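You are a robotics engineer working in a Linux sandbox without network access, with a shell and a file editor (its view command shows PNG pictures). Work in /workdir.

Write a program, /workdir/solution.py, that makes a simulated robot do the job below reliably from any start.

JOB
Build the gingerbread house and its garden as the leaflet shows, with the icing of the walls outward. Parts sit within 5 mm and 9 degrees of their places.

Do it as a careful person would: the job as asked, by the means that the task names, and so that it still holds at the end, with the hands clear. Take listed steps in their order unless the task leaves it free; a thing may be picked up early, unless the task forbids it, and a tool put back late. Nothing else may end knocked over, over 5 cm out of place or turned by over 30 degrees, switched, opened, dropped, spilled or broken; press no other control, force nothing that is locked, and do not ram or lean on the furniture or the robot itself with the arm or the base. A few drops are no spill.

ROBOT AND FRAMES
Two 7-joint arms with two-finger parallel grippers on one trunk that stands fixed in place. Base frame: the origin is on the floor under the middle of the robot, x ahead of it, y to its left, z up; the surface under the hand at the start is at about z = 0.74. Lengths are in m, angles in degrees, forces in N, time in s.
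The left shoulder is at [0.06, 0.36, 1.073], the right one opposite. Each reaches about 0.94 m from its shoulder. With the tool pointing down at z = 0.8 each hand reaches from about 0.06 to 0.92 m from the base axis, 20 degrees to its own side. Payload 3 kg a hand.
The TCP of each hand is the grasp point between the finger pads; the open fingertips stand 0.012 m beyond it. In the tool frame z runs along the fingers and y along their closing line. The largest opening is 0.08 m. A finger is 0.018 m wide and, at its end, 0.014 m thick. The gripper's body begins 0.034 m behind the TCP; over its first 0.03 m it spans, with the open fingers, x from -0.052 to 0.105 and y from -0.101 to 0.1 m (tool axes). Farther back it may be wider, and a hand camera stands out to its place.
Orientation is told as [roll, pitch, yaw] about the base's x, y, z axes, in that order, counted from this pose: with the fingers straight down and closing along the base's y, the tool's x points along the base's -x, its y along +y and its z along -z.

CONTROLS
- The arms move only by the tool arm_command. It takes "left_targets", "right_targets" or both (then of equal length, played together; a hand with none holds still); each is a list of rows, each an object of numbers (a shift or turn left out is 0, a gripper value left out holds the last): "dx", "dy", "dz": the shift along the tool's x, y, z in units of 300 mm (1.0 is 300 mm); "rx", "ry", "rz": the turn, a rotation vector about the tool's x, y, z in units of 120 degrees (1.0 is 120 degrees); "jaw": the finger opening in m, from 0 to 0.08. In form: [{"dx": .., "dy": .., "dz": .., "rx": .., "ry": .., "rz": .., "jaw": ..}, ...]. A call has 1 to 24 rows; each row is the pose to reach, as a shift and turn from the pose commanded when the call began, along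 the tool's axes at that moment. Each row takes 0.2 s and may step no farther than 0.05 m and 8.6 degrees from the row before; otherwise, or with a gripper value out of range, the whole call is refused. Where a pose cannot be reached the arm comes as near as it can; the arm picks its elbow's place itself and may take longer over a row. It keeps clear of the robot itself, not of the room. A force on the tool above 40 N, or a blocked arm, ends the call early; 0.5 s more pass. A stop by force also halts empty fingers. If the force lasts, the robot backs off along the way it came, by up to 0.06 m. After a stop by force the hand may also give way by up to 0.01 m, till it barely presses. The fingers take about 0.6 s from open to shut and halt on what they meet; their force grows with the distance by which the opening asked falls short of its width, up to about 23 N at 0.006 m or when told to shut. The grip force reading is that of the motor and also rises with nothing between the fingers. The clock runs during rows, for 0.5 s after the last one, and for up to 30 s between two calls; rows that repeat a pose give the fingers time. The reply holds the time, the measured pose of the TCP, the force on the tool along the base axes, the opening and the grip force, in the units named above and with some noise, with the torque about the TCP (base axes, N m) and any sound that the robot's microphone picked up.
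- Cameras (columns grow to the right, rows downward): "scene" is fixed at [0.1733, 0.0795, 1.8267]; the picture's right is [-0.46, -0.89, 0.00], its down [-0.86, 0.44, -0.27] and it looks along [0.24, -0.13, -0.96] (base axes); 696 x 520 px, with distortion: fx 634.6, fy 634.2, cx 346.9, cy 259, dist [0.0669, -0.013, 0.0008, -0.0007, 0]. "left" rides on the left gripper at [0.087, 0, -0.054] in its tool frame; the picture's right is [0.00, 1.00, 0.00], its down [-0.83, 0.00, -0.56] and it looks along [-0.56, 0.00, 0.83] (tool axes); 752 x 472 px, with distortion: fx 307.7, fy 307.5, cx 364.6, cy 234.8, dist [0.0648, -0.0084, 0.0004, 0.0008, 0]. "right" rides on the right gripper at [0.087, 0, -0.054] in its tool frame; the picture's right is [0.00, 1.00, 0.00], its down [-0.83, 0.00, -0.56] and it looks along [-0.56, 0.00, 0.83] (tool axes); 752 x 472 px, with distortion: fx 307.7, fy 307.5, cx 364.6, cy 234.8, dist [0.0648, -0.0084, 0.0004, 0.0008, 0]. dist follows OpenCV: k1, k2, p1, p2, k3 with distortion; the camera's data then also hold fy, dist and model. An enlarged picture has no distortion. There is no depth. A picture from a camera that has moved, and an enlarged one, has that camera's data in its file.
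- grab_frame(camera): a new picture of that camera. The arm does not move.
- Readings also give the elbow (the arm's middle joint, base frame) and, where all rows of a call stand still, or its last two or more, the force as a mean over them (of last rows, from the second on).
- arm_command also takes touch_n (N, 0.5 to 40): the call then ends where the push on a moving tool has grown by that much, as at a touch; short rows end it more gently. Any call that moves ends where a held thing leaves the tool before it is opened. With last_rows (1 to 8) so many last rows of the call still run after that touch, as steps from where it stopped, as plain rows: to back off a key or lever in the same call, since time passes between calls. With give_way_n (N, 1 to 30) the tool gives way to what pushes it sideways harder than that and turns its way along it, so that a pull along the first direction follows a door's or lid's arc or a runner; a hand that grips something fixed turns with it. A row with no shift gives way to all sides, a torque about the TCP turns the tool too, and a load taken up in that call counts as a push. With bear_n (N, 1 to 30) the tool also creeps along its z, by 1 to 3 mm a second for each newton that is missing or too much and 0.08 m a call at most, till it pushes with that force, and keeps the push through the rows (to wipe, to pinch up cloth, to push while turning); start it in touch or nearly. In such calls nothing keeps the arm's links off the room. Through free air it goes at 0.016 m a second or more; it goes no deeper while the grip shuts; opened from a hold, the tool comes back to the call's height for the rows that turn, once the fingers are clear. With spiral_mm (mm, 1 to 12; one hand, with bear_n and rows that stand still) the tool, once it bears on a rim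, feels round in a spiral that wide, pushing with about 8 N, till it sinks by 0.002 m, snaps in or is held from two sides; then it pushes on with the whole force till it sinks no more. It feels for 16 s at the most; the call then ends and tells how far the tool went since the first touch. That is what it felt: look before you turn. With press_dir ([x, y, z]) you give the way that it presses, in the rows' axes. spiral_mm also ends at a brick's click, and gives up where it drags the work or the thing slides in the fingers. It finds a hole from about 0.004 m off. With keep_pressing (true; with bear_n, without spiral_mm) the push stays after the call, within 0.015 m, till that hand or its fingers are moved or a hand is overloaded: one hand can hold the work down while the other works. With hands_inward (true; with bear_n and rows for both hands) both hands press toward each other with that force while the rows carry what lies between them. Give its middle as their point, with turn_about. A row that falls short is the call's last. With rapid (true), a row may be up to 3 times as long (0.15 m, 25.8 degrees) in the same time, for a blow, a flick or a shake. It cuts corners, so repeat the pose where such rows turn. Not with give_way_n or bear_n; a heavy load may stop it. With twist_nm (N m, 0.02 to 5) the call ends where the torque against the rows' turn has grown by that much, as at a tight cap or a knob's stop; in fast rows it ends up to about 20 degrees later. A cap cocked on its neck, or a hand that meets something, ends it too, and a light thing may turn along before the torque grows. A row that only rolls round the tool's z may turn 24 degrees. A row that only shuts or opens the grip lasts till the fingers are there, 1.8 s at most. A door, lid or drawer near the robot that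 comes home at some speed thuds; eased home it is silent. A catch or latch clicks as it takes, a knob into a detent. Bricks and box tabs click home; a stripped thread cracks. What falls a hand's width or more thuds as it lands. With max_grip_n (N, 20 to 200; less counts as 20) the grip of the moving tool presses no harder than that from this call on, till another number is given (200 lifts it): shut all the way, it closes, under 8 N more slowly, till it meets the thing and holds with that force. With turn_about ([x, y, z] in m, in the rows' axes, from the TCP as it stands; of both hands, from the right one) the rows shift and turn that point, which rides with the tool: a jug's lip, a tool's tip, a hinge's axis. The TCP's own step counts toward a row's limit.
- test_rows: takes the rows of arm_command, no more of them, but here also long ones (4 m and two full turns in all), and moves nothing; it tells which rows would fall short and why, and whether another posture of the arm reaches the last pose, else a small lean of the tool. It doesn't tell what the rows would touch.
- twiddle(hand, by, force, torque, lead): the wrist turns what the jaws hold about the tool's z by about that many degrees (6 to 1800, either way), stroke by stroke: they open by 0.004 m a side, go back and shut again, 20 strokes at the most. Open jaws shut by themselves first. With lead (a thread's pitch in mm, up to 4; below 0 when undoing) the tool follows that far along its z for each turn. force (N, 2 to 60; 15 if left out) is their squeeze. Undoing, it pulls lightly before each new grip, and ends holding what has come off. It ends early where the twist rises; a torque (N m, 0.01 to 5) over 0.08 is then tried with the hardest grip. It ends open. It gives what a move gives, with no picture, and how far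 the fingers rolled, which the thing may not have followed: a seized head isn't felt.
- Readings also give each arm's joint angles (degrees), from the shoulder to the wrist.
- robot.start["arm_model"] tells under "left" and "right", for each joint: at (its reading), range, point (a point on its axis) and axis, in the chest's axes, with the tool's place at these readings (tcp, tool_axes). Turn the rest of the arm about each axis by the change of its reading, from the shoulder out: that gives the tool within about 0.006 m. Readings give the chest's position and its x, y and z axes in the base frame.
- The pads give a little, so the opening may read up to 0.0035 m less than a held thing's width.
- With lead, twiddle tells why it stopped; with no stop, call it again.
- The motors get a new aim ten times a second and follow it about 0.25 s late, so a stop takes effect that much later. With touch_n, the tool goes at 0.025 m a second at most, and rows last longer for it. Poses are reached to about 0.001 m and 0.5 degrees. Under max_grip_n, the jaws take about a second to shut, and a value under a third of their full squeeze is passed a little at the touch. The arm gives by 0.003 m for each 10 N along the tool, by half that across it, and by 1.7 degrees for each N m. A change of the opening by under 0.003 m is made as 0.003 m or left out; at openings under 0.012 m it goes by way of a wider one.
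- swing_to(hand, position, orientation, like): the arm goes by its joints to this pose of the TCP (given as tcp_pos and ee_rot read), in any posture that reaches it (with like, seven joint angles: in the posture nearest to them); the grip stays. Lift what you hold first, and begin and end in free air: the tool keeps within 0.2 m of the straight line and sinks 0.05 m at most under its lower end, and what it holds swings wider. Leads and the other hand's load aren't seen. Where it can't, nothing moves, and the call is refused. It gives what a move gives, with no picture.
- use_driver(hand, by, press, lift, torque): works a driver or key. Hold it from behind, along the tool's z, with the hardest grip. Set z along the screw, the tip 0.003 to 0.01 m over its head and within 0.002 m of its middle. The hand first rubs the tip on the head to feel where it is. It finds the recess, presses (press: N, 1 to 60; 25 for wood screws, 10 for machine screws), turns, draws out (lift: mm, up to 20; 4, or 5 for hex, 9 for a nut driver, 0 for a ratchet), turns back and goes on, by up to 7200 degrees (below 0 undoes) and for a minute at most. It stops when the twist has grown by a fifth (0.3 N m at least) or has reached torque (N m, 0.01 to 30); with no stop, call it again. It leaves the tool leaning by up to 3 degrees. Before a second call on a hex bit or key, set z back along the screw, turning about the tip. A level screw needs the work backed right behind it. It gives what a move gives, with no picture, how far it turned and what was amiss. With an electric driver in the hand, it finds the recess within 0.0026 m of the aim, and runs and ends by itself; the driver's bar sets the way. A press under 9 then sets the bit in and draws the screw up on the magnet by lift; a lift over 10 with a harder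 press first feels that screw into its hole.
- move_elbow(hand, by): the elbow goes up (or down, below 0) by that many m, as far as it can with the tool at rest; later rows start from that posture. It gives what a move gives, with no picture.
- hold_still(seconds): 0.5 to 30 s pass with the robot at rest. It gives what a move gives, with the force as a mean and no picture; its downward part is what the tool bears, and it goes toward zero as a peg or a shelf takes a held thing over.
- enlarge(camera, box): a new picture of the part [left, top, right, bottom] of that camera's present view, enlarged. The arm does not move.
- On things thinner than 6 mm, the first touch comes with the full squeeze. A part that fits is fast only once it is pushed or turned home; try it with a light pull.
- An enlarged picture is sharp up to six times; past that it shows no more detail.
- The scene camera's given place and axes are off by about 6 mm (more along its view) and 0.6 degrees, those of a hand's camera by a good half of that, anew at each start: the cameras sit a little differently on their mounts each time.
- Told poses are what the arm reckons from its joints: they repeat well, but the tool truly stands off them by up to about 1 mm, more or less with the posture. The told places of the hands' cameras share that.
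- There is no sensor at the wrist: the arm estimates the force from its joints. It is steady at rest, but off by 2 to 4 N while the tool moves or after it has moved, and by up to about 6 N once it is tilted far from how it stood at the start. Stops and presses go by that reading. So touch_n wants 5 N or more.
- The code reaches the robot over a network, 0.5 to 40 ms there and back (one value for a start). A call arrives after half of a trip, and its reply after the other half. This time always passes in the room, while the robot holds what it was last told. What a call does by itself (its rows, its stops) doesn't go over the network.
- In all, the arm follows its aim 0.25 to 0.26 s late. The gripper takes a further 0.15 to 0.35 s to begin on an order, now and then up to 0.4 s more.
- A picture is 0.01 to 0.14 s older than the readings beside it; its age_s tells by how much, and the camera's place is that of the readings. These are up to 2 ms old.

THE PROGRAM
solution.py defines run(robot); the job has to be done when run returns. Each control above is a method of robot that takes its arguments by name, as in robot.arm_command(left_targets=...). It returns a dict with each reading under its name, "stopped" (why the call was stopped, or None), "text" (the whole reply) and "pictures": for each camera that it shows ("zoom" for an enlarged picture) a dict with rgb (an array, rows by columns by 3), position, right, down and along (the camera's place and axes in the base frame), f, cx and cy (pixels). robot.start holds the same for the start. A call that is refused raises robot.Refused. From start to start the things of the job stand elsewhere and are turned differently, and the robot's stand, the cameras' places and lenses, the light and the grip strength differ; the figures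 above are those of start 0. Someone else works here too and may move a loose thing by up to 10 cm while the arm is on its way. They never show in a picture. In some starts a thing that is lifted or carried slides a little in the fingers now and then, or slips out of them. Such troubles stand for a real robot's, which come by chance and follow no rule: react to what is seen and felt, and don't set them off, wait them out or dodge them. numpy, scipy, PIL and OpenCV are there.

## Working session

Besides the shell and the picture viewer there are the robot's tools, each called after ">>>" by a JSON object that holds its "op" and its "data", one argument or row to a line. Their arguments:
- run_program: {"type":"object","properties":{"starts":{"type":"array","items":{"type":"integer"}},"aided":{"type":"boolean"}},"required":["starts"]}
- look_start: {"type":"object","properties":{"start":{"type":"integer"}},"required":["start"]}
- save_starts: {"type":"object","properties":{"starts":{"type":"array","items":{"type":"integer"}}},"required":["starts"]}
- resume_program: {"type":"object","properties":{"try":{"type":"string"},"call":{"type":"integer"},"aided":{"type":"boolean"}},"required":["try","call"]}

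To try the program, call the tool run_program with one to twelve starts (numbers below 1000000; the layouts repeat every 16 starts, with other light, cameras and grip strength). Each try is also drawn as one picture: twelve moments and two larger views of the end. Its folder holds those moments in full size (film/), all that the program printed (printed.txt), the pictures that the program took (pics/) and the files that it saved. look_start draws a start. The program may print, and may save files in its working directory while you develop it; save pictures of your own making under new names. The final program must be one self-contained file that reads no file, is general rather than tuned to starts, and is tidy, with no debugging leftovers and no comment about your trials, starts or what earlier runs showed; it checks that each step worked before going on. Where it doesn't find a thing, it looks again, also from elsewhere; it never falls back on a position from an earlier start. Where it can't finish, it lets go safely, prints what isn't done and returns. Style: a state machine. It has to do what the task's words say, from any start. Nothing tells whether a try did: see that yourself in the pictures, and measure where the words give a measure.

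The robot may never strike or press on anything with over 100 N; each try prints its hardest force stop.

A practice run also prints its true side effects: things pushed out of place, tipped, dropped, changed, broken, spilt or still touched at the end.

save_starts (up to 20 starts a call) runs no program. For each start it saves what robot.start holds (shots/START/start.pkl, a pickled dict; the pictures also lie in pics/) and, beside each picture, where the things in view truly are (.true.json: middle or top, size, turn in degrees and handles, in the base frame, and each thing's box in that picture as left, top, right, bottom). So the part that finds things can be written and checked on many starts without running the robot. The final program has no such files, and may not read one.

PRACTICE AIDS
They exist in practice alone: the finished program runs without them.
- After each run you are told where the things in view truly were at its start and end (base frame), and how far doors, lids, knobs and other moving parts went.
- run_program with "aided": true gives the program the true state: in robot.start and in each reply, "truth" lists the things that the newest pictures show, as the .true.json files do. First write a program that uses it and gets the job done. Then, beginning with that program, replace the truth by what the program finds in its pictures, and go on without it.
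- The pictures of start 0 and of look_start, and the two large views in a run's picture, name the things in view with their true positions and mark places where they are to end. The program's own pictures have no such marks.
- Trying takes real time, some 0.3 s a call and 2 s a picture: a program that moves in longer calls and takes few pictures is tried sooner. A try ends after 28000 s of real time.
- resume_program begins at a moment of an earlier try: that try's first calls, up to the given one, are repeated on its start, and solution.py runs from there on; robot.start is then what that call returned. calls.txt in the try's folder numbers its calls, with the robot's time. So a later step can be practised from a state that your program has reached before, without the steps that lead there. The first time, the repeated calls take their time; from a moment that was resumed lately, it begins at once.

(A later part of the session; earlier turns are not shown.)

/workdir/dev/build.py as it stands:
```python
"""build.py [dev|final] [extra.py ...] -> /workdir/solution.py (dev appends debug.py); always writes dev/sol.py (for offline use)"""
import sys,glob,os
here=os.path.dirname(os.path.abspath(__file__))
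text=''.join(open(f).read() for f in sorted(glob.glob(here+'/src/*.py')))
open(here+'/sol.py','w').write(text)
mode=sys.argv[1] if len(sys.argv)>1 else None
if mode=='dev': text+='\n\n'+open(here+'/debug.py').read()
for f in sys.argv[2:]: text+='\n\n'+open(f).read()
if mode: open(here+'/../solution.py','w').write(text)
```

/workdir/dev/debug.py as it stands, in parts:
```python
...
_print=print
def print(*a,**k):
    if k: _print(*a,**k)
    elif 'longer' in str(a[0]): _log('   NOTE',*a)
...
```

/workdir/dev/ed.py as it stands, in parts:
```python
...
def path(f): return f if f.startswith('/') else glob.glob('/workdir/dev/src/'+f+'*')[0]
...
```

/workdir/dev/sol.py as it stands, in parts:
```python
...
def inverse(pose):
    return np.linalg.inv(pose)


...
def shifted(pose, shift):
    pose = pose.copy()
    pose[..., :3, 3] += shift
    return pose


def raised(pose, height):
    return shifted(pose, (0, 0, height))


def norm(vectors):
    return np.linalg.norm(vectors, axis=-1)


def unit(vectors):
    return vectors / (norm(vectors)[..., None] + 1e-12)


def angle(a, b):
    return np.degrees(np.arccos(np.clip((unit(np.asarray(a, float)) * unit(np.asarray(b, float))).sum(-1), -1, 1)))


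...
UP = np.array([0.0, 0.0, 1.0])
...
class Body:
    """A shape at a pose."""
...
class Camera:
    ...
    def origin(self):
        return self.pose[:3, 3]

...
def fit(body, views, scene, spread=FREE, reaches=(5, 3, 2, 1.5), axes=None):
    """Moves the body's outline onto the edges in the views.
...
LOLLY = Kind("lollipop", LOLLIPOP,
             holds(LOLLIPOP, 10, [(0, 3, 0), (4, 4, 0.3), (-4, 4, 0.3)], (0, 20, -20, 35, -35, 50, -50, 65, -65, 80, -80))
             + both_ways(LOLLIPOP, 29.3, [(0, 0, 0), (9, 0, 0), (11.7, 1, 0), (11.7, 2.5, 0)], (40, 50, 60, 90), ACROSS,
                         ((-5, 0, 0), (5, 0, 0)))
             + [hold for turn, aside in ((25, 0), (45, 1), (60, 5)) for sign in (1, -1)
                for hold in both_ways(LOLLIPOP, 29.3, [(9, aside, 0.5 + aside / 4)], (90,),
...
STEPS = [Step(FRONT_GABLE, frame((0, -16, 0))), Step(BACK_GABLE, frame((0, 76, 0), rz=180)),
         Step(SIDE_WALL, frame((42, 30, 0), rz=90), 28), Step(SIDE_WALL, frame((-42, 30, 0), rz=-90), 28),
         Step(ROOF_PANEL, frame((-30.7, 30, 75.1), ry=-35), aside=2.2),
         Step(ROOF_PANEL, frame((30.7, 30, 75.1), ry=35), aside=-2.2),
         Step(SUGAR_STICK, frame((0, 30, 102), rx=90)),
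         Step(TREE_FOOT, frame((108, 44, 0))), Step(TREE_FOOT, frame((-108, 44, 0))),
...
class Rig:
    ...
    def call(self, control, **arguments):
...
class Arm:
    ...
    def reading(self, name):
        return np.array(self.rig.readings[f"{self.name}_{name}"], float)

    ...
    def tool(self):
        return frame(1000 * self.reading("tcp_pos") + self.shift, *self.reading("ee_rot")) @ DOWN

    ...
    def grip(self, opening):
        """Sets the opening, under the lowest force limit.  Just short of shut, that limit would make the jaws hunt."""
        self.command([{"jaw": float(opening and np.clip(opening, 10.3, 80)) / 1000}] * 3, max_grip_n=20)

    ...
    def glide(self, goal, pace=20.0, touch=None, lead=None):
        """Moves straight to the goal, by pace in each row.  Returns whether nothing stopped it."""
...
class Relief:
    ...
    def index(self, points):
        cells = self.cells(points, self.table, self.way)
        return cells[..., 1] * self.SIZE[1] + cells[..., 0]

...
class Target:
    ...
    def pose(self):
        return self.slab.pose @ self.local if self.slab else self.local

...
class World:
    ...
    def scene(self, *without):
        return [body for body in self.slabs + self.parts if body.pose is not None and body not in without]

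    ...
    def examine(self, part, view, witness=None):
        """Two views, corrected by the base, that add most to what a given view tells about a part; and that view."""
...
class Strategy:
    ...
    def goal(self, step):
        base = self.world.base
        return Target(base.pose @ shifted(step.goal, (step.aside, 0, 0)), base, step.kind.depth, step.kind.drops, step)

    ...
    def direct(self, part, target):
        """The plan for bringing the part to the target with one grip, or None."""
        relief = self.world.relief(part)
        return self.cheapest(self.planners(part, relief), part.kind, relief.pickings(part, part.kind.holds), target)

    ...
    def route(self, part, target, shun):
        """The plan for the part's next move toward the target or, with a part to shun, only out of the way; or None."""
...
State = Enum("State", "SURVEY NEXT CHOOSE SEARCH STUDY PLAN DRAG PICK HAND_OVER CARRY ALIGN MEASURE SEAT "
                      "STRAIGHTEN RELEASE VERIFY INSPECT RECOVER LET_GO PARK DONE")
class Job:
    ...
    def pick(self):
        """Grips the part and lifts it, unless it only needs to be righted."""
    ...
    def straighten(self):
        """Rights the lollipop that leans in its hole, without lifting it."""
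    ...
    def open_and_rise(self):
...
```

```bash
cd /workdir && sed -n 1,310p dev/src/65_world.py
```

```text
# ---------------------------------------------------------------------------------------- world

class World:
    """What is believed about the things on the table, and the looks that keep the belief true."""

    TABLE = ((150, 950), (-750, 750))
    OVERLOOKS = ((480, 240, 1120), (400, 300, 1200), (560, 200, 1180))
    GAUGE_VIEWS = ((0, 0), (45, 39), (-45, 44), (-135, 34), (-90, 4), (-90, 35), (90, 30))
    STANDING = (1.5, 1.5, 0.5, 1.5, 1.0, 1.5)

    def __init__(self, rig):
        self.rig, self.arms = rig, rig.arms
        self.base, self.rack, self.board = self.slabs = [Body(BASE), Body(RACK), Body(BOARD)]
        self.parts, self.leaflets, self.table = [], [], 740.0

    def scene(self, *without):
        return [body for body in self.slabs + self.parts if body.pose is not None and body not in without]

    def unbuilt(self):
        return [part for part in self.parts if part.step is None]

    def waiting(self):
        """The parts that are in sight, not held and not yet built in."""
        return [part for part in self.unbuilt() if part.pose is not None and all(part is not arm.load for arm in self.arms)]

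    def floor(self, points):
        return ground(points, self.slabs, self.table)

    def relief(self, *without, extra=(), way=UP):
        beside = [] if self.rack.pose is None else [Body(NEIGHBOURS, self.rack.pose)]
        return Relief([*self.scene(*without), *self.leaflets, *beside, *extra], self.table, way)

    def planner(self, arm):
        return Planner(arm, self.relief(arm.load))

    def nearest_arms(self, point):
        return self.arms if point[1] > self.base.centre[1] else self.arms[::-1]

    def shift(self, slab, pose):
        """Believes the slab to be at the pose, with all that stands in it."""
        for part in self.scene(*self.slabs):
            if part.slab is slab:
                part.pose = pose @ inverse(slab.pose) @ part.pose
        slab.pose = pose

    def park(self, arm):
        """Takes the arm out of the way, up and to its own side; the other one first if that is the only way."""
        for insist, mover in ((False, arm), (False, arm.other), (True, arm), (True, arm.other), (True, arm)):
            rest = frame((350, 540 * mover.side, 1120), rz=20 * mover.side) @ DOWN
            if (norm(offset(mover.tool, rest)) < 20 or self.planner(mover).go(rest, insist)) and mover is arm:
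                return
        raise Setback(f"no free way for the {arm.name} arm")

    def bring(self, arm, tool, joints):
        """Travels with an arm, after taking the other one away if it stands in the way."""
        planner = self.planner(arm)
        if planner.slack(joints[None], True).any() or not planner.way(arm.joints, joints):
            self.park(arm.other)
        if not planner.visit([(tool, joints)]):
            self.park(arm.other)
            if not planner.go(tool):
                raise Setback(f"no free way for the {arm.name} arm")

    def overlook(self):
        """Views from high above, and the rough poses of the base, the rack and the board in them."""
        views, known = [], self.base.pose is not None
        yaws = heading(self.base.pose[:3, 0]) + np.arange(-45, 46, 3) if known else range(0, 360, 3)
        for x, y, z in self.OVERLOOKS:
            for arm in self.arms:
                self.planner(arm).go(frame((x, y * arm.side, z), ry=20) @ DOWN)
            views += [arm.look() for arm in self.arms]
            base = match_template(views, WHITE, self.table + BASE_HEIGHT, slab_template(BASE), self.TABLE, 4, yaws)
            trays = match_template(views, WOOD | GINGER, self.table + TRAY_HEIGHT, slab_template(RACK), self.TABLE, 4,
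                                   range(-180, 0, 3), 2)
            found = base + sorted(trays, key=lambda peak: -peak[1][1, 3])
            if min(score for score, _ in found) > (0.15 if known else 0.3):
                return views, [fit(Body(slab.shape, pose), views, [], SLIDING, (12, 6, 4)).pose
                               for slab, (_, pose) in zip(self.slabs, found)]
        raise Setback("the base, the rack and the board were not all found")

    def recheck(self):
        """Looks whether the base, the rack or the board has been moved, and follows it.  Returns whether one has."""
        moves = [(slab, pose) for slab, pose in zip(self.slabs, self.overlook()[1])
                 if norm(offset(slab.pose, pose) / (6, 6, 20, 9, 9, 2.5)) > 1]
        for slab, pose in moves:
            self.shift(slab, pose)
        for slab, _ in moves:
            self.sweep(slab.centre, self.waiting())
        return bool(moves)

    def gauge(self, arm):
        """Views of the empty base from several sides, each with the base's fit in it."""
        shots, planner = [], self.planner(arm)
        for yaw, slant in self.GAUGE_VIEWS:
            tool = planner.aimed(self.base.pose[:3, 3], 270, yaw * arm.side, slant)
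            if len(shots) < 5 and planner.go(tool):
                view = arm.look()
                found = fit(self.base, [view], [], (10, 10, 8, 0.7, 0.7, 3), (12, 6, 3))
                found = fit(Body(BASE, found.pose), [view], [], FREE, (2, 1.5))
                if found.quality > 0.4:
                    shots.append((view, found))
        if len(shots) < 3:
            raise Setback(f"the {arm.name} camera did not see the base well")
        return shots

    def survey(self):
        """Finds the slabs, calibrates the cameras on the base and then finds the leaflets and the parts."""
        self.parts = []
        views, (self.base.pose, self.rack.pose, self.board.pose) = self.overlook()
        views = dict(zip(views, itertools.cycle(self.arms)))
        back = moved(self.base.pose, BASE.corners)[:, 0].max()
        self.leaflets = [Body(LEAFLET, frame((back + 20, y, self.table), rz=-90)) for y in (-460, 0, 460)]
        shots = []
        for arm in self.arms[::-1]:
            self.park(arm.other)
            shots += [(arm, view, found) for view, found in self.gauge(arm)]
        mounts, shifts, self.base.pose = calibrate([(self.arms.index(arm), view.pose, found) for arm, view, found in shots],
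                                                   self.base.pose)
        self.table = self.base.pose[2, 3] - BASE_HEIGHT
        self.rack.pose[2, 3] = self.board.pose[2, 3] = self.table + TRAY_HEIGHT
        views.update({view: arm for arm, view, _ in shots})
        for arm, mount, shift in zip(self.arms, mounts, shifts):
            whites = [view.tint(moved(found.pose, BASE.core * (1, 1, 0))) for by, view, found in shots if by is arm]
            gain = 1 / np.median(whites, 0)
            arm.mount, arm.shift, arm.gain = arm.mount @ mount, arm.shift + shift, arm.gain * gain
            for view in (view for view, by in views.items() if by is arm):
                view.pose, view.rgb, view.maps = shifted(view.pose @ mount, shift), view.rgb * np.float32(gain), {}
        peaks = match_template(list(views), WHITE, self.table, leaflet_template, ((back - 40, 1000), (-700, 900)), 4,
                               range(-130, -50, 2), 2)
        self.leaflets = [Body(LEAFLET, pose) for score, pose in peaks if score > 0.55] or self.leaflets
        for slab, kit in ((self.rack, RACK_PARTS), (self.board, BOARD_PARTS)):
            self.parts += [Part(kind, None if home is None else slab, None if home is None else slab.pose @ home)
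                           for kind, home in kit]
        self.sweep(self.rack.centre, self.parts[:len(RACK_PARTS)])
        self.sweep(self.board.centre, self.parts[len(RACK_PARTS):])

    def sweep(self, place, parts):
        """Looks over a place from three sides, and finds the slab that is nearest to it and the parts anew."""
        slab = min(self.slabs, key=lambda slab: norm(slab.centre - place))
        middle = np.r_[place[:2], slab.pose[2, 3]] + (-20, 25 * (slab is self.board), 0)
        points = middle + box((-120, 0, 120), (-150, 0, 150), (25,))
        views = self.views_of(points, self.scene(), 3, (320,), (5, 30), None)
        self.follow(slab, views, 0 if slab is not self.base else 1)
        self.locate(parts, views, middle)

    def locate(self, parts, views, middle, reach=260):
        """Checks the parts against the views, and searches round the middle for those that are not where they were."""
        def shown(part):
            return sum(view.sees(part.marks, self.scene(part), 8).mean() for view in views) > 1.2

        missed = {}
        for part in parts:
            if part.pose is not None and shown(part):
                found = self.fit_part(part, views)
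                if found.quality > (0.25 if part.slab else 0.5):
                    part.pose = found.pose
                else:
                    missed[part], part.pose, part.slab = Part(part.kind, part.slab, part.pose), None, None
        for part in parts * 2:
            if part.pose is None:
                self.find(part, views, middle, reach)
        for part in parts:
            if part.pose is not None:
                self.face(part, views)
            elif part in missed and not shown(missed[part]):
                part.pose, part.slab = missed[part].pose, missed[part].slab

    def pry(self, part):
        """Looks closely at the spot where there was a trace of a lost part."""
        spot, radius = part.trace, part.shape.radius
        points = spot + box((-radius, 0, radius), (-radius, 0, radius), (8,))
        views = self.views_of(points, self.scene(), 3, (230, 290), (12, 30, 48), radius + 60)
        self.locate([part], views, spot, radius + 30)

    def vacancies(self, kind):
        """The empty places that are meant for parts of a kind, each as its slab and the pose of a part in it."""
        taken = [part.pose[:3, 3] for part in self.scene(*self.slabs) if part.kind is kind]
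        kits = (self.rack, RACK_PARTS), (self.board, BOARD_PARTS), (self.base, [step[:2] for step in STEPS])
        places = [(slab, slab.pose @ home) for slab, kit in kits for owner, home in kit
                  if owner is kind and home is not None]
        return [(slab, pose) for slab, pose in places if all(norm(place - pose[:3, 3]) > 10 for place in taken)]

    def find(self, part, views, middle, reach):
        """Looks for a lost part in the empty places that are meant for it, and then all round the middle."""
        for slab, pose in self.vacancies(part.kind):
            found = self.fit_part(Part(part.kind, slab, pose), views)
            if found.quality > 0.55:
                part.pose, part.slab = found.pose, slab
                return
        if (found := self.discover(part, views, middle, reach)) and found.quality > 0.55:
            part.pose = found.pose
            part.slab = self.holder(part)

    def discover(self, part, views, middle, reach):
        """The best fit of a loose part anywhere round the middle, or None.  A roof panel may lie on its red knob."""
        top = 130 if norm((middle - self.base.centre)[:2]) < 130 else 90
        area = np.r_[middle[:2] - reach, self.table + 3], np.r_[middle[:2] + reach, self.table + top]
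        colours, fits, part.trace = list(dict.fromkeys(part.shape.colours)), [], None
        for choice in [colours] + [[GINGER]] * (part.kind is ROOF_PANEL):
            if not any(found.quality > 0.7 for found in fits):
                search = Search(part.kind, choice, views, self.scene(part), self.floor)
                seeds = search.seeds(area, 6)
                part.trace = seeds[0] if seeds else part.trace
                fits += search.fits(seeds)[:1]
        best = max(fits, key=lambda found: found.quality, default=None)
        return best and self.fit_loose(part, views, best.pose)

    def holder(self, part):
        """The slab in which the part stands, or None."""
        if part.kind.depth > 10 and part.pose[2, 2] > 0.97:
            for slab in self.slabs:
                foot = moved(inverse(slab.pose), part.foot)
                if foot[2] < -7 and (np.abs(foot[:2]) < slab.shape.corners[:, :2].max(0) - 8).all():
                    return slab
        return None

    def face(self, part, views):
        """Believes an iced plate to be turned over if the views show its icing on the other side."""
        if part.shape in AS_WALL:
            sides = part.pose @ AS_WALL[part.shape] @ WALL.spins
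            front, back = (sum(view.icing(Body(WALL, side), self.scene(part)) for view in views) for side in sides)
            if back > front + 15:
                part.pose = sides[1] @ inverse(AS_WALL[part.shape])

    def fit_part(self, part, views):
        """The fit of a part near where it is believed to be, standing in its hole or lying loose."""
        if part.slab is None:
            return self.fit_loose(part, views, part.pose)
        if not part.kind.depth:
            return self.judge(part, views)
        spread = self.STANDING if part.shape.colours[0] == GINGER else (1.5, 1.5, 0.7, 3, 3, 20)
        return fit(part, views, self.scene(part), spread, axes=part.mouth)

    def fit_loose(self, part, views, pose):
        """The fit of a loose part near a pose.  On the white base, the lollipop's stick has no outline to go by."""
        scene = self.scene(part)
        found = refine(part.kind, reconsidered(part.kind, pose, views, scene), views, scene, self.floor)
        if part.kind is not LOLLY or not ground(found.pose[:3, 3], [self.base], 0.0):
            return found
        flat = shifted(LOLLY.rests[0], (*found.pose[:2, 3], self.base.pose[2, 3]))
        flat = fit(Body(LOLLIPOP, swivelled(flat, views, scene)[0]), views, scene, (5, 5, 0.6, 0.3, 0.3, 1),
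                   axes=frame(flat[:3, 3]))
        options = [(*swivelled(option.pose, views, scene), option.quality + bonus)
                   for option, bonus in ((flat, 0.1), (found, 0))]
        pose, _, quality = max(options, key=lambda option: option[1] + option[2])
        return found._replace(pose=pose, quality=quality)

    def gather(self, views, count, middle, radius, distances, slants, worth, witness=None):
        """Adds views of a place until there are count of them, each from the viewpoint that is then worth most.

        They are taken by the nearer arm if it can, or else by the witness, a planner for the arm that holds nothing.
        """
        for arm in [witness.arm] if witness else sorted(self.nearest_arms(middle), key=lambda arm: bool(arm.load)):
            if len(views) < count and not witness:
                self.park(arm.other)
            planner = witness or self.planner(arm)
            while len(views) < count and planner.visit(planner.viewpoints(middle, distances, slants, worth)):
                views.append(arm.look(middle if radius else None, radius))

    def views_of(self, points, scene, count, distances, slants, radius):
        """Views that show most of the points, from different sides."""
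        views, middle = [], points.mean(0)

        def worth(camera):
            apart = min([angle(middle - camera.origin, middle - view.origin) for view in views], default=0)
            return 4 * camera.sees(points, scene, 8).mean() + 2 * ramp(apart, 0, 60)

        self.gather(views, count, middle, radius, distances, slants, worth)
        if len(views) < 2:
            raise Setback("a place cannot be looked at")
        return views

    def study(self, part):
        """Close views of a part from different sides."""
        return self.views_of(part.marks, self.scene(part), 2, (210, 270), (15, 35, 50), part.shape.radius + 25)

    def examine(self, part, view, witness=None):
        """Two views, corrected by the base, that add most to what a given view tells about a part; and that view."""
        views, scene, point, told = [view] if view else [], self.scene(part) + self.leaflets, part.foot, {}

        def worth(camera):
            told.update({seen: seen.information(part, scene, point) for seen in views if seen not in told})
            known = np.diag([3.0, 3, 3, 6, 6, 6]) ** 2
            known = inverse(inverse(known) + sum(told.values()) + camera.information(part, scene, point))
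            return -1.5 * np.log(np.diag(known) @ (1, 1, 0.4, 0.1, 0.1, 0.05 * (len(part.kind.spins) <= 2)))

        stations = ((300, 380, 460), (45, 57, 68)) if witness else ((230, 300), (20, 40, 58))
        self.gather(views, len(views) + 2, (part.centre + point) / 2, part.shape.radius + 45, *stations, worth, witness)
        for seen in views[bool(view):]:
            self.anchor(seen, point)
        return views[::-1]

    def anchor(self, view, point):
        """Corrects the view's pose by the base as it shows round a point, and returns the correction."""
        found = fit(self.base, [view], self.scene(self.base), (1, 1, 0.7, 0.03, 0.03, 0.15), (3, 2, 1.5), frame(point))
        correction = self.base.pose @ inverse(found.pose)
        view.pose = correction @ view.pose
        return correction

    def follow(self, slab, views, least=1):
        """Follows a slab that was pushed a little, by more than least.  Returns whether the views show it there."""
        found = fit(slab, views, self.scene(slab), (5, 5, 0.7, 0.03, 0.03, 1.5), (10, 5, 2.5, 1.5))
        change, quality = offset(slab.pose, found.pose), found.quality if len(views) > 1 else found.last
        if quality > 0.4 and max(norm(change[:2]) / 2, abs(change[5]) / 0.8) > least:
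            self.shift(slab, slab.pose @ frame((*change[:2], 0), rz=change[5]))
        return quality > 0.4

    def judge(self, part, views):
```

```bash
cd /workdir && cat dev/mk.py | cut -c1-260; echo ------; cat dev/lol.py | cut -c1-220; echo -----; sed -n 166,170p dev/src/20_shapes.py; grep -n "def placings" -A32 dev/src/60_plan.py
```

```text
"""mk.py RUN_startS body.py -> x_state.py : test program with the end state of that run embedded; body defines test(job, robot)"""
import sys,pickle,glob,numpy as np
d=glob.glob(f'/workdir/runs/*{sys.argv[1]}')[-1]; R=pickle.load(open(d+'/rec.pkl','rb'))
L=lambda a: None if a is None else np.asarray(a).round(6).tolist()
S=dict(parts=[(n,L(p),b) for n,p,b in R['parts']],slabs=[L(p) for n,p in R['slabs']],leaflets=[L(p) for n,p in R['leaflets']],arms=[[L(x) for x in a] for a in R['arms']],
  start={k:v for k,v in R['start'].items() if k in('arm_model','chest position','chest axes')},
  pics={h:{k:(np.asarray(v).tolist() if k!='rgb' else None) for k,v in R['start']['pictures'][h].items()} for h in('left','right')},shape=list(R['start']['pictures']['left']['rgb'].shape))
open('x_state.py','w').write('_S='+repr(S)+'''
def restore(robot):
    import types
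    start=dict(robot.start); start.update(_S['start']); start['pictures']={h:dict(p,rgb=np.zeros(_S['shape'],np.uint8)) for h,p in _S['pics'].items()}
    class R:
        def __getattr__(self,k): return start if k=='start' else getattr(robot,k)
    j=Job(R()); w=j.world; j.surveyed=True; _JOB[0]=j
    for a,(m,s,g) in zip(w.arms,_S['arms']): a.mount,a.shift,a.gain=map(np.array,(m,s,g))
    for b,p in zip(w.slabs,_S['slabs']): b.pose=np.array(p)
    w.table=w.base.pose[2,3]-BASE_HEIGHT; w.leaflets=[Body(LEAFLET,np.array(p)) for p in _S['leaflets']]
    for (kind,_),(n,p,b) in zip(RACK_PARTS+BOARD_PARTS,_S['parts']):
        q=Part(kind,w.base,np.array(p)); w.parts.append(q)
        q.step=min((s for s in STEPS if s.kind is kind),key=lambda s:norm((w.base.pose@s.goal-q.pose)[:3,3]))
    return j
def run(robot): test(restore(robot),robot)
'''+open(sys.argv[2]).read())
------
"""lollipop states at VERIFY/INSPECT in base frame: head offset (x,y), foot offset, tilt"""
from show import *
import sys
for run in sys.argv[1:]:
  for d in sorted(glob.glob(f'/workdir/runs/{run}*')):
    try: R=pickle.load(open(d+'/rec.pkl','rb'))
    except Exception: continue
    out=[]; L=[r for r in R['rec'] if r['name']=='LOLLIPOP' and r['who']=='judge' and r['state'] in('verify','inspect')]
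    for a,b in zip(L[::2],L[1::2]):
        r=b if b['q']>a['q']+.05 else a
        base=[p for n,p in r['scene'] if n=='BASE'][0]; P=inverse(base)@r['pose']; h=P[:2,3]-(-116,-38)
        out.append(f"{r['state'][0]}{len(r['views'])}({h[0]:.1f},{h[1]:.1f}){angle(P[:3,2],UP):.0f}°y{heading(P[:3,0])%180:.0f}")
    print(d.split('start')[-1],*out)
-----
LOLLIPOP = Shape([(moved(frame(rx=90), turned([(13, -5), (15, -3), (15, 3), (13, 5)], 28)), YELLOW),
                  (turned([(1.2, -58), (2.2, -56.8), (2.2, -14)], 10), WHITE)], spins=2)
GUMDROP_PROFILE = [(8.5, 0), (9, 1), (8.6, 14), (7.8, 17.5), (6.2, 20)]
RED_GUMDROP = Shape([(turned(GUMDROP_PROFILE), RED)], spins=24)
GREEN_GUMDROP = Shape([(turned(GUMDROP_PROFILE), GREEN)], spins=24)
119:    def placings(self, kind, grip, width, target):
120-        """The stances for setting down a part that is held with the tool at grip in its frame."""
121-        key = grip.tobytes(), target
122-        if key not in self.known:
123-            tools, turn = levelled(kind, target.pose) @ kind.spins @ grip, target.entry if target.turn else None
124-            self.known[key] = [stance for _, stance in self.stances(tools, width, target.drops, GAPS, turn)]
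125-        return self.known[key]
126-
127-    def crowding(self, points, floor):
128-        """How closely things stand round the points; the farther off they are, the taller they have to be to count."""
129-        ring = turned([(radius, 0) for radius in (12, 25, 45, 70, 100)], 16)
130-        crowded = ramp(self.height(points[:, None] + ring) - floor - np.minimum(norm(ring) / 2, 32), -6, 6)
131-        return np.sqrt(crowded.mean(0)).mean()
132-
133-
134-def tightness(room):
135-    """The cost of passing things at this distance."""
136-    return np.where(room >= 0.9, 6 / np.maximum(room, 0.9) - 0.75, np.inf)
137-
138-
139-def backed_off(tool, way):
140-    """The tool drawn back from a grip, as nearly along the way up as the open fingers allow."""
141-    closing = tool[..., :3, 1]
142-    return shifted(tool, 18 * unit(way - closing * (closing @ way)[..., None]))
143-
144-
145-def contacts(part, push):
146-    """Poses of the tool, drawn at random, from which the shut fingers would meet the part on a short move along push.
147-
148-    Each comes with a cost, which grows as the contact lies off the part's middle or depends on the aim.
149-    """
150-    random, middle = np.random.default_rng(0), part.marks.mean(0)
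151-    yaws, tilts, rolls = random.uniform((0, 0, 0), (360, 60, 360), (3000, 3)).T
```

```bash
cd /workdir/dev && python lol.py 072 070 069 068 2>/dev/null | cut -c1-330; tail -3 ../runs/072_start164/calls.txt; tail -1 ../runs/072_start169/calls.txt; tail -1 ../runs/072_start171/calls.txt; grep -n "def direct" -A22 src/65_world.py
```

```text
158 v2(-0.7,-5.2)7°y180 v3(-0.6,-5.2)8°y1 v1(4.3,-0.7)6°y0 v3(0.5,-0.8)1°y0 i4(0.6,0.2)1°y180 i4(1.0,0.2)1°y179
164 v2(1.1,-4.2)4°y179 i4(0.5,-6.3)7°y177 i2(-0.5,-5.6)5°y176 v1(6.7,-1.4)9°y180 v3(6.6,-1.4)8°y180 v1(5.5,-5.1)9°y176 v3(5.2,-4.8)7°y178 v1(0.5,-5.7)6°y177 v3(-1.0,-5.3)3°y177 v1(6.0,0.6)8°y0 v3(5.1,0.6)6°y1 i4(4.7,0.6)6°y180
166 v2(-0.6,2.8)3°y180 i4(2.0,5.0)5°y0 i2(2.4,4.4)6°y0 v1(0.9,0.5)1°y1 i4(4.4,0.7)5°y0
167 v2(-1.5,3.0)3°y179 i4(-4.3,4.8)7°y179 i2(-4.1,4.5)7°y179 v1(7.7,1.2)10°y180 v3(6.2,1.0)8°y179 v1(6.2,5.0)9°y1 v3(3.8,4.6)8°y0 v1(1.6,1.4)2°y179 i4(3.1,1.0)3°y179
168 v2(-1.2,0.2)1°y179 i4(-0.8,0.4)1°y180
169 v2(0.6,-3.5)4°y180 i4(1.3,-5.8)7°y180 i2(1.1,-5.6)6°y179 v1(-4.0,-4.7)7°y176 v3(-5.4,-4.2)8°y179 v2(-6.0,-1.5)8°y1 v3(-6.2,-1.7)8°y179 v2(0.2,0.5)1°y1 i4(-0.1,0.7)1°y3
170
171 v2(0.0,4.3)6°y180 i4(0.5,6.2)7°y179 i2(0.2,7.2)7°y4 v1(2.1,1.9)3°y1 i4(6.6,2.0)8°y179 i2(6.7,1.3)8°y1 v1(-1.6,5.7)7°y179 v3(-1.9,5.9)7°y1 v1(9.1,-0.3)12°y0 v3(6.5,-0.0)8°y180 v1(-1.3,3.5)4°y1 i4(-0.3,3.8)4°y0
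142 v2(-1.7,3.3)4°y180 i4(-0.7,5.8)7°y180 i2(-0.8,5.3)7°y0 v1(1.6,0.1)2°y179 i4(5.2,-0.3)6°y179 i2(5.4,-0.2)6°y180 v1(-0.5,-0.3)1°y179 i4(-1.4,-0.5)2°y179
150 v2(4.4,5.0)8°y0 v3(4.5,5.0)8°y180 v1(1.7,0.7)2°y179 i4(0.6,0.9)1°y179
151 v2(0.4,2.6)3°y179 i4(0.5,6.0)7°y1 i2(-0.2,5.5)7°y2 v1(1.3,-0.5)2°y180 i4(2.3,-0.0)3°y179
152 v2(-1.3,-1.8)2°y0 i4(-2.3,-2.2)4°y1
153 v1(-2.4,-5.7)7°y180 v3(-2.1,-5.1)6°y1 v2(5.9,-1.7)8°y178 v3(6.2,-1.6)8°y1 v1(-1.1,3.4)5°y2 i4(-4.0,6.3)10°y2 i2(-3.2,5.7)9°y0 v1(1.2,0.1)1°y0 i4(0.5,0.0)1°y179
154 v2(-0.8,0.3)1°y0
155 v2(-0.3,3.4)4°y1 i4(0.5,5.9)7°y180 i2(0.6,6.0)8°y179 v1(7.0,1.9)9°y2 v3(7.1,1.9)10°y1 v1(-5.4,-2.1)7°y1 v3(-5.9,-2.1)7°y1 v1(1.2,-0.0)1°y180 i4(1.0,-0.1)1°y179
156 v2(0.2,2.6)3°y0 i4(1.3,5.1)5°y0 i2(1.8,4.3)5°y0
979 1541.6 s grab_frame
980 1548.0 s swing_to
981 1551.1 s swing_to
981 1595.5 s swing_to
978 1569.3 s swing_to
348:    def direct(self, part, target):
349-        """The plan for bringing the part to the target with one grip, or None."""
350-        relief = self.world.relief(part)
351-        return self.cheapest(self.planners(part, relief), part.kind, relief.pickings(part, part.kind.holds), target)
352-
353-    def ways(self, part):
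354-        """The ways by which a hand may come down to a part: straight and, near the house, leaning away from it."""
355-        outward = (part.centre - moved(self.world.base.pose, HOUSE))[:2]
356-        return [UP] + [UP + 0.8 * frame(rz=heading(outward) + yaw)[:3, 0] for yaw in (0, 40, -40) if norm(outward) < 120]
357-
358-    def pickings(self, part):
359-        """The part's own holds by which it can be taken; and then a choice of all holds, by all ways."""
360-        yield self.world.relief(part).pickings(part, part.kind.holds)
361-        grips, sorts = part.kind.holds + chance_holds(part.kind.shape), {}
362-        found = [picking for way in self.ways(part) for picking in self.world.relief(part, way=way).pickings(part, grips)]
363-        for hold, stances in sorted(found, key=lambda picking: picking[0].cost + picking[1][0].cost):
364-            sorts.setdefault(tuple(np.round(hold.tool[:3] * (2, 2, 2, 0.04)).ravel()), (hold, stances))
365-        yield list(sorts.values())[:60]
366-
367-    def route(self, part, target, shun):
368-        """The plan for the part's next move toward the target or, with a part to shun, only out of the way; or None."""
369-        planners = self.planners(part, self.world.relief(part))
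370-        for pickings in filter(None, self.pickings(part)):
```

```bash
cd /workdir/dev && cat > b_lol.py <<'E'
def test(j,robot):
    w=j.world; part=[p for p in w.parts if p.kind is LOLLY][0]; step=STEPS[11]; rng=np.random.default_rng(1)
    j.step=step; j.part=j.needed=part; part.step=None
    def state():
        P=inverse(w.base.pose)@part.pose; return P[:2,3]-(-116,-38), angle(P[:3,2],UP)
    def observe():
        views=w.examine(part,None); part.pose=w.base.pose@step.goal
        f=fit(part,views,w.scene(part),(0.7,0.7,1,6,6,10),axes=part.mouth); f=fit(Body(part.shape,f.pose),views,w.scene(part),(0.5,0.5,1,3,3,5),axes=part.mouth)
        part.pose=f.pose; return f.quality
    def let_go(v):
        arm=j.arm; across=unit(np.cross(arm.tool[:3,1],UP)); across=across*np.sign(-across@j.origin.pose[:3,2])
        if v=='spoil': arm.glide(shifted(arm.tool,rng.choice([-1,1])*4.5*across),1.2)
        if v=='s33': arm.glide(shifted(arm.tool,3.3*across),1.2)
        if v=='s12': arm.glide(shifted(arm.tool,1.2*across),1.2)
        if v=='press': arm.glide(raised(arm.tool,-1.0),1.2)
        if v=='cage': arm.grip(13.3); arm.rig.call('hold_still',seconds=1)
        if v=='wiggle':
            t=arm.tool; arm.glide(shifted(t,2.5*across),1.2); arm.glide(t,1.2)
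        part.pose=j.seat_pose; j.open_and_rise()
    observe(); t0=time.time(); k=0; V=['s0','s12','press','cage','wiggle']
    while time.time()-t0<780:
        h0,a0=state(); v='spoil' if norm(h0)<3.5 else V[k%len(V)]; k+=v!='spoil'
        try:
            for a in w.arms: a.mishaps=[]
            j.route=j.strategy.direct(part,j.strategy.goal(step)); s=j.pick()
            if s is not State.STRAIGHTEN:
                v='lifted-'+v
                while s not in(State.RELEASE,State.STUDY): s=getattr(j,s.name.lower())()
            else: j.straighten()
            f=j.arm.reading('wrist_force'); let_go(v); part.slab=w.base; q=observe(); h,a=state()
            _print(v,j.arm.name[0],'w',j.route.hold.width,'from',h0,'to',h,f'|{norm(h):.1f}| {a:.0f}deg q{q:.2f} drift',j.drift[:3,3]+(j.drift[:3,:3]-np.eye(3))@part.pose[:3,3])
        except Setback as e:
            _print('setback',e); j.open_and_rise(); observe()
E
python mk.py 072_start164 b_lol.py && python build.py dev x_state.py
```

```text
(no output)
```

>>> {"op": "resume_program", "data": {
  "try": "072_start164",
  "call": 981
}}

```text
start 164: the program ran to its end; ended at 3440 s after 1383 calls; force stops 0; side effects: none; picture: runs/073_start164/film.png
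truly, at the start (base frame, m): iced house base middle [0.487, 0.037, 0.75], turned -94.0 degrees; back gable middle [0.555, 0.367, 0.798], turned -90.0 degrees; front gable middle [0.5, 0.283, 0.798], turned -90.0 degrees; side wall middle [0.445, 0.378, 0.781], turned -90.0 degrees; side wall middle [0.445, 0.272, 0.781], turned -90.0 degrees; lower tree half middle [0.39, 0.378, 0.783], turned -90.0 degrees; gingerbread fence middle [0.335, 0.378, 0.767], turned -90.0 degrees; lower tree half middle [0.39, 0.272, 0.783], turned -90.0 degrees; gingerbread fence middle [0.335, 0.272, 0.767], turned -90.0 degrees; upper tree half middle [0.555, 0.255, 0.782], turned -90.0 degrees; roof panel middle [0.517, -0.213, 0.769], turned -90.0 degrees; candy cane middle [0.379, -0.198, 0.782], turned -90.0 degrees; upper tree half middle [0.5, 0.395, 0.782], turned -90.0 degrees; roof panel middle [0.581, -0.334, 0.769], turned 12.0 degrees; candy cane middle [0.379, -0.334, 0.782], turned -90.0 degrees; sugar stick middle [0.427, -0.265, 0.765], turned -90.0 degrees
truly, at the end (base frame, m): iced house base middle [0.487, 0.035, 0.75], turned -94.0 degrees; back gable middle [0.563, 0.03, 0.8], turned 86.0 degrees; front gable middle [0.471, 0.037, 0.8], turned -94.0 degrees; side wall middle [0.52, 0.075, 0.783], turned 176.0 degrees; side wall middle [0.514, -0.008, 0.783], turned -4.0 degrees; lower tree half middle [0.538, 0.139, 0.785], turned 86.0 degrees; gingerbread fence middle [0.404, 0.139, 0.769], turned -94.0 degrees; lower tree half middle [0.523, -0.075, 0.785], turned -94.0 degrees; gingerbread fence middle [0.39, -0.056, 0.769], turned -94.0 degrees; upper tree half middle [0.522, -0.075, 0.798], turned 176.0 degrees; roof panel middle [0.514, -0.003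, 0.844], turned -94.0 degrees; candy cane middle [0.43, -0.037, 0.784], turned -94.0 degrees; upper tree half middle [0.538, 0.14, 0.798], turned 176.0 degrees; roof panel middle [0.519, 0.07, 0.844], turned 86.0 degrees; candy cane middle [0.44, 0.113, 0.784], turned 91.0 degrees; sugar stick middle [0.518, 0.033, 0.861], turned -4.0 degrees
0.]
lifted-spoil l w 10 from [0. 0.] to [0. 0.] |0.0| 0deg q0.00 drift [0. 0. 0.]
lifted-spoil l w 10 from [0. 0.] to [0. 0.] |0.0| 0deg q0.00 drift [0. 0. 0.]
lifted-spoil l w 10 from [0. 0.] to [0. 0.] |0.0| 0deg q0.00 drift [0. 0. 0.]
lifted-spoil l w 10 from [0. 0.] to [0. 0.] |0.0| 0deg q0.00 drift [0. 0. 0.]
lifted-spoil l w 10 from [0. 0.] to [0. 0.] |0.0| 0deg q0.00 drift [0. 0. 0.]
lifted-spoil l w 10 from [0. 0.] to [0. 0.] |0.0| 0deg q0.00 drift [0. 0. 0.]
lifted-spoil l w 10 from [0. 0.] to [0. 0.] |0.0| 0deg q0.00 drift [0. 0. 0.]
lifted-spoil l w 10 from [0. 0.] to [0. 0.] |0.0| 0deg q0.00 drift [0. 0. 0.]
lifted-spoil l w 10 from [0. 0.] to [0. 0.] |0.0| 0deg q0.00 drift [0. 0. 0.]
lifted-spoil l w 10 from [0. 0.] to [0. 0.] |0.0| 0deg q0.00 drift [0. 0. 0.]
lifted-spoil l w 10 from [0. 0.] to [0. 0.] |0.0| 0deg q0.00 drift [0. 0. 0.]
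lifted-spoil l w 10 from [0. 0.] to [0. 0.] |0.0| 0deg q0.00 drift [0. 0. 0.]
lifted-spoil l w 10 from [0. 0.] to [0. 0.] |0.0| 0deg q0.00 drift [0. 0. 0.]
lifted-spoil l w 10 from [0. 0.] to [0. 0.] |0.0| 0deg q0.00 drift [0. 0. 0.]
lifted-spoil l w 10 from [0. 0.] to [0. 0.] |0.0| 0deg q0.00 drift [0. 0. 0.]
lifted-spoil l w 10 from [0. 0.] to [0. 0.] |0.0| 0deg q0.00 drift [0. 0. 0.]
lifted-spoil l w 10 from [0. 0.] to [0. 0.] |0.0| 0deg q0.00 drift [0. 0. 0.]
lifted-spoil l w 10 from [0. 0.] to [0. 0.] |0.0| 0deg q0.00 drift [0. 0. 0.]
lifted-spoil l w 10 from [0. 0.] to [0. 0.] |0.0| 0deg q0.00 drift [0. 0. 0.]
lifted-spoil l w 10 from [0. 0.] to [0. 0.] |0.0| 0deg q0.00 drift [0. 0. 0.]
lifted-spoil l w 10 from [0. 0.] to [0. 0.] |0.0| 0deg q0.00 drift [0. 0. 0.]
lifted-spoil l w 10 from [0. 0.] to [0. 0.] |0.0| 0deg q0.00 drift [0. 0. 0.]
lifted-spoil l w 10 from [0. 0.] to [0. 0.] |0.0| 0deg q0.00 drift [0. 0. 0.]
lifted-spoil l w 10 from [0. 0.] to [0. 0.] |0.0| 0deg q0.00 drift [0. 0. 0.]
lifted-spoil l w 10 from [0. 0.] to [0. 0.] |0.0| 0deg q0.00 drift [0. 0. 0.]
lifted-spoil l w 10 from [0. 0.] to [0. 0.] |0.0| 0deg q0.00 drift [0. 0. 0.]
lifted-spoil l w 10 from [0. 0.] to [0. 0.] |0.0| 0deg q0.00 drift [0. 0. 0.]
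lifted-spoil l w 10 from [0. 0.] to [0. 0.] |0.0| 0deg q0.00 drift [0. 0. 0.]
lifted-spoil l w 10 from [0. 0.] to [0. 0.] |0.0| 0deg q0.00 drift [0. 0. 0.]
lifted-spoil l w 10 from [0. 0.] to [0. 0.] |0.0| 0deg q0.00 drift [0. 0. 0.]
lifted-spoil l w 10 from [0. 0.] to [0. 0.] |0.0| 0deg q0.00 drift [0. 0. 0.]
lifted-spoil l w 10 from [0. 0.] to [0. 0.] |0.0| 0deg q0.00 drift [0. 0. 0.]
```

```bash
cd /workdir; uniq -c runs/073_start164/printed.txt | cut -c1-160 | head -50; grep -n -m40 -E "test|STOP|SOUND|SETB|approach" runs/073_start164/log.txt | cut -c1-170
```

```text
      1 s0 l w 10 from [5.2 1.3] to [-3.7  4.6] |5.9| 7deg q0.87 drift [-0.5 -0.   0.3]
      1 s12 l w 10 from [-3.7  4.6] to [-1.9  1.1] |2.2| 2deg q0.80 drift [0.1 0.3 0.3]
      1 spoil l w 10 from [-1.9  1.1] to [-2.1 -1.5] |2.6| 3deg q0.85 drift [0.1 0.2 0.1]
      1 spoil l w 10 from [-2.1 -1.5] to [-2.2 -1.1] |2.4| 3deg q0.75 drift [ 0.1  0.  -0.1]
      1 spoil l w 10 from [-2.2 -1.1] to [-8.6 -3.2] |9.1| 11deg q0.33 drift [ 0.3  0.3 -0. ]
      1 setback the base was not seen in its place
     88 lifted-spoil l w 10 from [0. 0.] to [0. 0.] |0.0| 0deg q0.00 drift [0. 0. 0.]
6:   #4 approach LOLLIPOP v[12] q=0.84/0.84 s23 d=[-0.4 -0.4 -0.3  0.1 -0.  -0.2]
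15:   #11 approach LOLLIPOP v[32] q=0.77/0.77 s22 d=[-0.1  0.3 -0.2  0.   0.  -0.3]
24:   #18 approach LOLLIPOP v[53] q=0.83/0.83 s23 d=[ 1.  -0.3  0.1 -0.1  0.   0.4]
33:   #25 approach LOLLIPOP v[74] q=0.82/0.82 s23 d=[-0.9  2.  -0.2 -0.2 -0.1  0.3]
42:   #32 approach LOLLIPOP v[95] q=0.83/0.83 s23 d=[ 0.2  0.8 -0.2 -0.  -0.   0.2]
51:   #39 approach LOLLIPOP v[116] q=0.93/0.93 s26 d=[-3.9  0.5  0.2 -0.1 -0.2 -0.5]
58:   SETBACK the base was not seen in its place
59:   SOUND 141 ['heard: thud']
65:   #49 approach LOLLIPOP v[156] q=0.00/0.00 s0 d=[ 0.  0.  0.  0. -0. -0.]
71:   #54 approach LOLLIPOP v[170] q=0.00/0.00 s0 d=[ 0.  0.  0.  0. -0. -0.]
77:   #59 approach LOLLIPOP v[184] q=0.00/0.00 s0 d=[ 0.  0.  0.  0. -0. -0.]
83:   #64 approach LOLLIPOP v[198] q=0.00/0.00 s0 d=[ 0.  0.  0.  0. -0. -0.]
89:   #69 approach LOLLIPOP v[212] q=0.00/0.00 s0 d=[ 0.  0.  0.  0. -0. -0.]
95:   #74 approach LOLLIPOP v[226] q=0.00/0.00 s0 d=[ 0.  0.  0.  0. -0. -0.]
101:   #79 approach LOLLIPOP v[240] q=0.00/0.00 s0 d=[ 0.  0.  0.  0. -0. -0.]
107:   #84 approach LOLLIPOP v[254] q=0.00/0.00 s0 d=[ 0.  0.  0.  0. -0. -0.]
113:   #89 approach LOLLIPOP v[268] q=0.00/0.00 s0 d=[ 0.  0.  0.  0. -0. -0.]
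119:   #94 approach LOLLIPOP v[282] q=0.00/0.00 s0 d=[ 0.  0.  0.  0. -0. -0.]
125:   #99 approach LOLLIPOP v[296] q=0.00/0.00 s0 d=[ 0.  0.  0.  0. -0. -0.]
131:   #104 approach LOLLIPOP v[310] q=0.00/0.00 s0 d=[ 0.  0.  0.  0. -0. -0.]
137:   #109 approach LOLLIPOP v[324] q=0.00/0.00 s0 d=[ 0.  0.  0.  0. -0. -0.]
143:   #114 approach LOLLIPOP v[338] q=0.00/0.00 s0 d=[ 0.  0.  0.  0. -0. -0.]
149:   #119 approach LOLLIPOP v[352] q=0.00/0.00 s0 d=[ 0.  0.  0.  0. -0. -0.]
155:   #124 approach LOLLIPOP v[366] q=0.00/0.00 s0 d=[ 0.  0.  0.  0. -0. -0.]
161:   #129 approach LOLLIPOP v[380] q=0.00/0.00 s0 d=[ 0.  0.  0.  0. -0. -0.]
167:   #134 approach LOLLIPOP v[394] q=0.00/0.00 s0 d=[ 0.  0.  0.  0. -0. -0.]
173:   #139 approach LOLLIPOP v[408] q=0.00/0.00 s0 d=[ 0.  0.  0.  0. -0. -0.]
179:   #144 approach LOLLIPOP v[422] q=0.00/0.00 s0 d=[ 0.  0.  0.  0. -0. -0.]
185:   #149 approach LOLLIPOP v[436] q=0.00/0.00 s0 d=[ 0.  0.  0.  0. -0. -0.]
191:   #154 approach LOLLIPOP v[450] q=0.00/0.00 s0 d=[ 0.  0.  0.  0. -0. -0.]
197:   #159 approach LOLLIPOP v[464] q=0.00/0.00 s0 d=[ 0.  0.  0.  0. -0. -0.]
203:   #164 approach LOLLIPOP v[478] q=0.00/0.00 s0 d=[ 0.  0.  0.  0. -0. -0.]
209:   #169 approach LOLLIPOP v[492] q=0.00/0.00 s0 d=[ 0.  0.  0.  0. -0. -0.]
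215:   #174 approach LOLLIPOP v[506] q=0.00/0.00 s0 d=[ 0.  0.  0.  0. -0. -0.]
221:   #179 approach LOLLIPOP v[520] q=0.00/0.00 s0 d=[ 0.  0.  0.  0. -0. -0.]
227:   #184 approach LOLLIPOP v[534] q=0.00/0.00 s0 d=[ 0.  0.  0.  0. -0. -0.]
233:   #189 approach LOLLIPOP v[548] q=0.00/0.00 s0 d=[ 0.  0.  0.  0. -0. -0.]
239:   #194 approach LOLLIPOP v[562] q=0.00/0.00 s0 d=[ 0.  0.  0.  0. -0. -0.]
245:   #199 approach LOLLIPOP v[576] q=0.00/0.00 s0 d=[ 0.  0.  0.  0. -0. -0.]
251:   #204 approach LOLLIPOP v[590] q=0.00/0.00 s0 d=[ 0.  0.  0.  0. -0. -0.]
```

```bash
cd /workdir && sed -n 50,60p runs/073_start164/log.txt | cut -c1-170; for s in 164 166; do grep -B12 "base was not seen" runs/072_start$s/log.txt | grep -E "follow|call|SETB" | cut -c1-170; done; grep -c "base was not seen" runs/06[89]*/log.txt runs/070*/log.txt 2>/dev/null | grep -v ":0"; cat dev/show.py | cut -c1-200 | head -40
```

```text
11 PICK call 111 clock 1712
   #39 approach LOLLIPOP v[116] q=0.93/0.93 s26 d=[-3.9  0.5  0.2 -0.1 -0.2 -0.5]
11 STRAIGHTEN call 119 clock 1725
   #40 follow BASE v[121] q=0.34/0.34 s10 d=[-5.9 -0.9 -0.3 -0.  -0.  -0.2]
   #41 overlook BASE v[126, 128] q=0.39/0.41 s371 d=[-0.6  0.9  0.   0.  -0.   1.1]
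   #42 overlook RACK v[126, 128] q=0.95/0.87 s234 d=[-0. -1.  0.  0. -0. -0.]
   #43 overlook BOARD v[126, 128] q=0.91/1.00 s233 d=[-1.  -0.8 -0.   0.   0.  -0. ]
   #44 follow BASE v[133, 137, 140] q=0.93/0.96 s237 d=[-0.4  0.5 -0.1  0.   0.   0.2]
   SETBACK the base was not seen in its place
   SOUND 141 ['heard: thud']
   #45 anchor BASE v[147] q=0.84/0.84 s72 d=[-1.3 -0.8  0.8 -0.  -0.   0.4]
   #580 follow BASE v[765] q=0.59/0.59 s9 d=[-0.7  0.5  0.2 -0.   0.  -0.8]
19 SEAT call 765 clock 1230
   #587 follow BASE v[769] q=0.35/0.35 s5 d=[-2.7  4.6  0.3 -0.   0.   2.3]
   SETBACK the base was not seen in its place
14 CARRY call 624 clock 1013
14 ALIGN call 629 clock 1028
   #483 follow BASE v[631] q=0.40/0.88 s43 d=[ 0.1  0.1 -0.3 -0.  -0.   0. ]
14 SEAT call 631 clock 1029
   #486 follow BASE v[635] q=0.00/0.00 s0 d=[-0.  0.  0.  0.  0. -0.]
   SETBACK the base was not seen in its place
"""show.py RUN idx idx ... : overlays of recorded fits -> pics/a.png ; 'f' prefix = full picture"""
from off import *
import glob,sol
def load(run):
    d=glob.glob(f'/workdir/runs/*{run}')[-1]; return d,pickle.load(open(d+'/rec.pkl','rb'))
def unpack(L): return [Body(getattr(sol,n),p) for n,p in L]
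def views(d,r):
    out=[]
    for v in r['views']:
        calls=[l.split() for l in open(d+'/calls.txt') if l[0].isdigit()]
        k=[int(l[0]) for l in calls if l[3] in('grab_frame','enlarge')].index(v['n'])
        f=sorted((g for g in glob.glob(d+'/pics/*.png') if '/000_' not in g),key=lambda g:int(os.path.basename(g).split('_')[0]))[k]
        p=dict(rgb=cv2.imread(f)[...,::-1],f=v['focus'][0],fy=v['focus'][1],cx=v['middle'][0]+.5,cy=v['middle'][1]+.5,dist=v['lens'])
        out.append(View(p,v['pose'],unpack(v['hands']),v['gain'])); out[-1].n=v['n']
    return out
if __name__=='__main__':
    ims=[];full=False
    for a in sys.argv[1:]:
        if 'start' in a: d,R=load(a); continue
        full=a[0]=='f'; k=int(a.lstrip('f')); r=R['rec'][k]; sh=getattr(sol,r['name']); b=Body(sh.squashed(*r['sq']) if r.get('sq') else sh,r['pose']); sc=unpack(r['scene'])
        for v in views(d,r):
            im=draw(v,[b]+sc,[b]+sc) if full else draw(v,[b],sc,crop=b,size=380)
            ims.append(label(im,f"#{k} {r['who']} {r['name']} v{v.n} q{r['q']:.2f}"))
    grid(ims,2 if full else min(4,len(ims)))
```

```bash
cd /workdir && python - <<'E'
import cv2,glob,os,numpy as np
ims=[]
for run,call in (('073_start164',None),('072_start164',769),('072_start166',635),('072_start166',631)):
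    d='runs/'+run
    calls=[l.split() for l in open(d+'/calls.txt') if l[0].isdigit()]
    ns=[int(l[0]) for l in calls if l[3] in('grab_frame','enlarge')]
    fs=sorted((g for g in glob.glob(d+'/pics/*.png') if '/000_' not in g),key=lambda g:int(os.path.basename(g).split('_')[0]))
    if call is None:
        print(ns[:3],len(ns),len(fs)); ns=ns[-len(fs):]; call=121+(981 if ns[0]>900 else 0)
    k=ns.index(call); ims.append(cv2.putText(cv2.imread(fs[k]),f'{run} {call}',(4,20),0,.7,(0,255,255),2))
cv2.imwrite('pics/a.png',np.vstack([np.hstack(ims[:2]),np.hstack(ims[2:])]))
E
ls runs/0[67]*/log.txt | wc -l; grep -l "base was not seen" runs/0[67]*/log.txt runs/0[67]*/printed.txt
```

```text
[4, 6, 10] 502 295
18
runs/072_start164/log.txt
runs/072_start166/log.txt
runs/073_start164/log.txt
runs/073_start164/printed.txt
```

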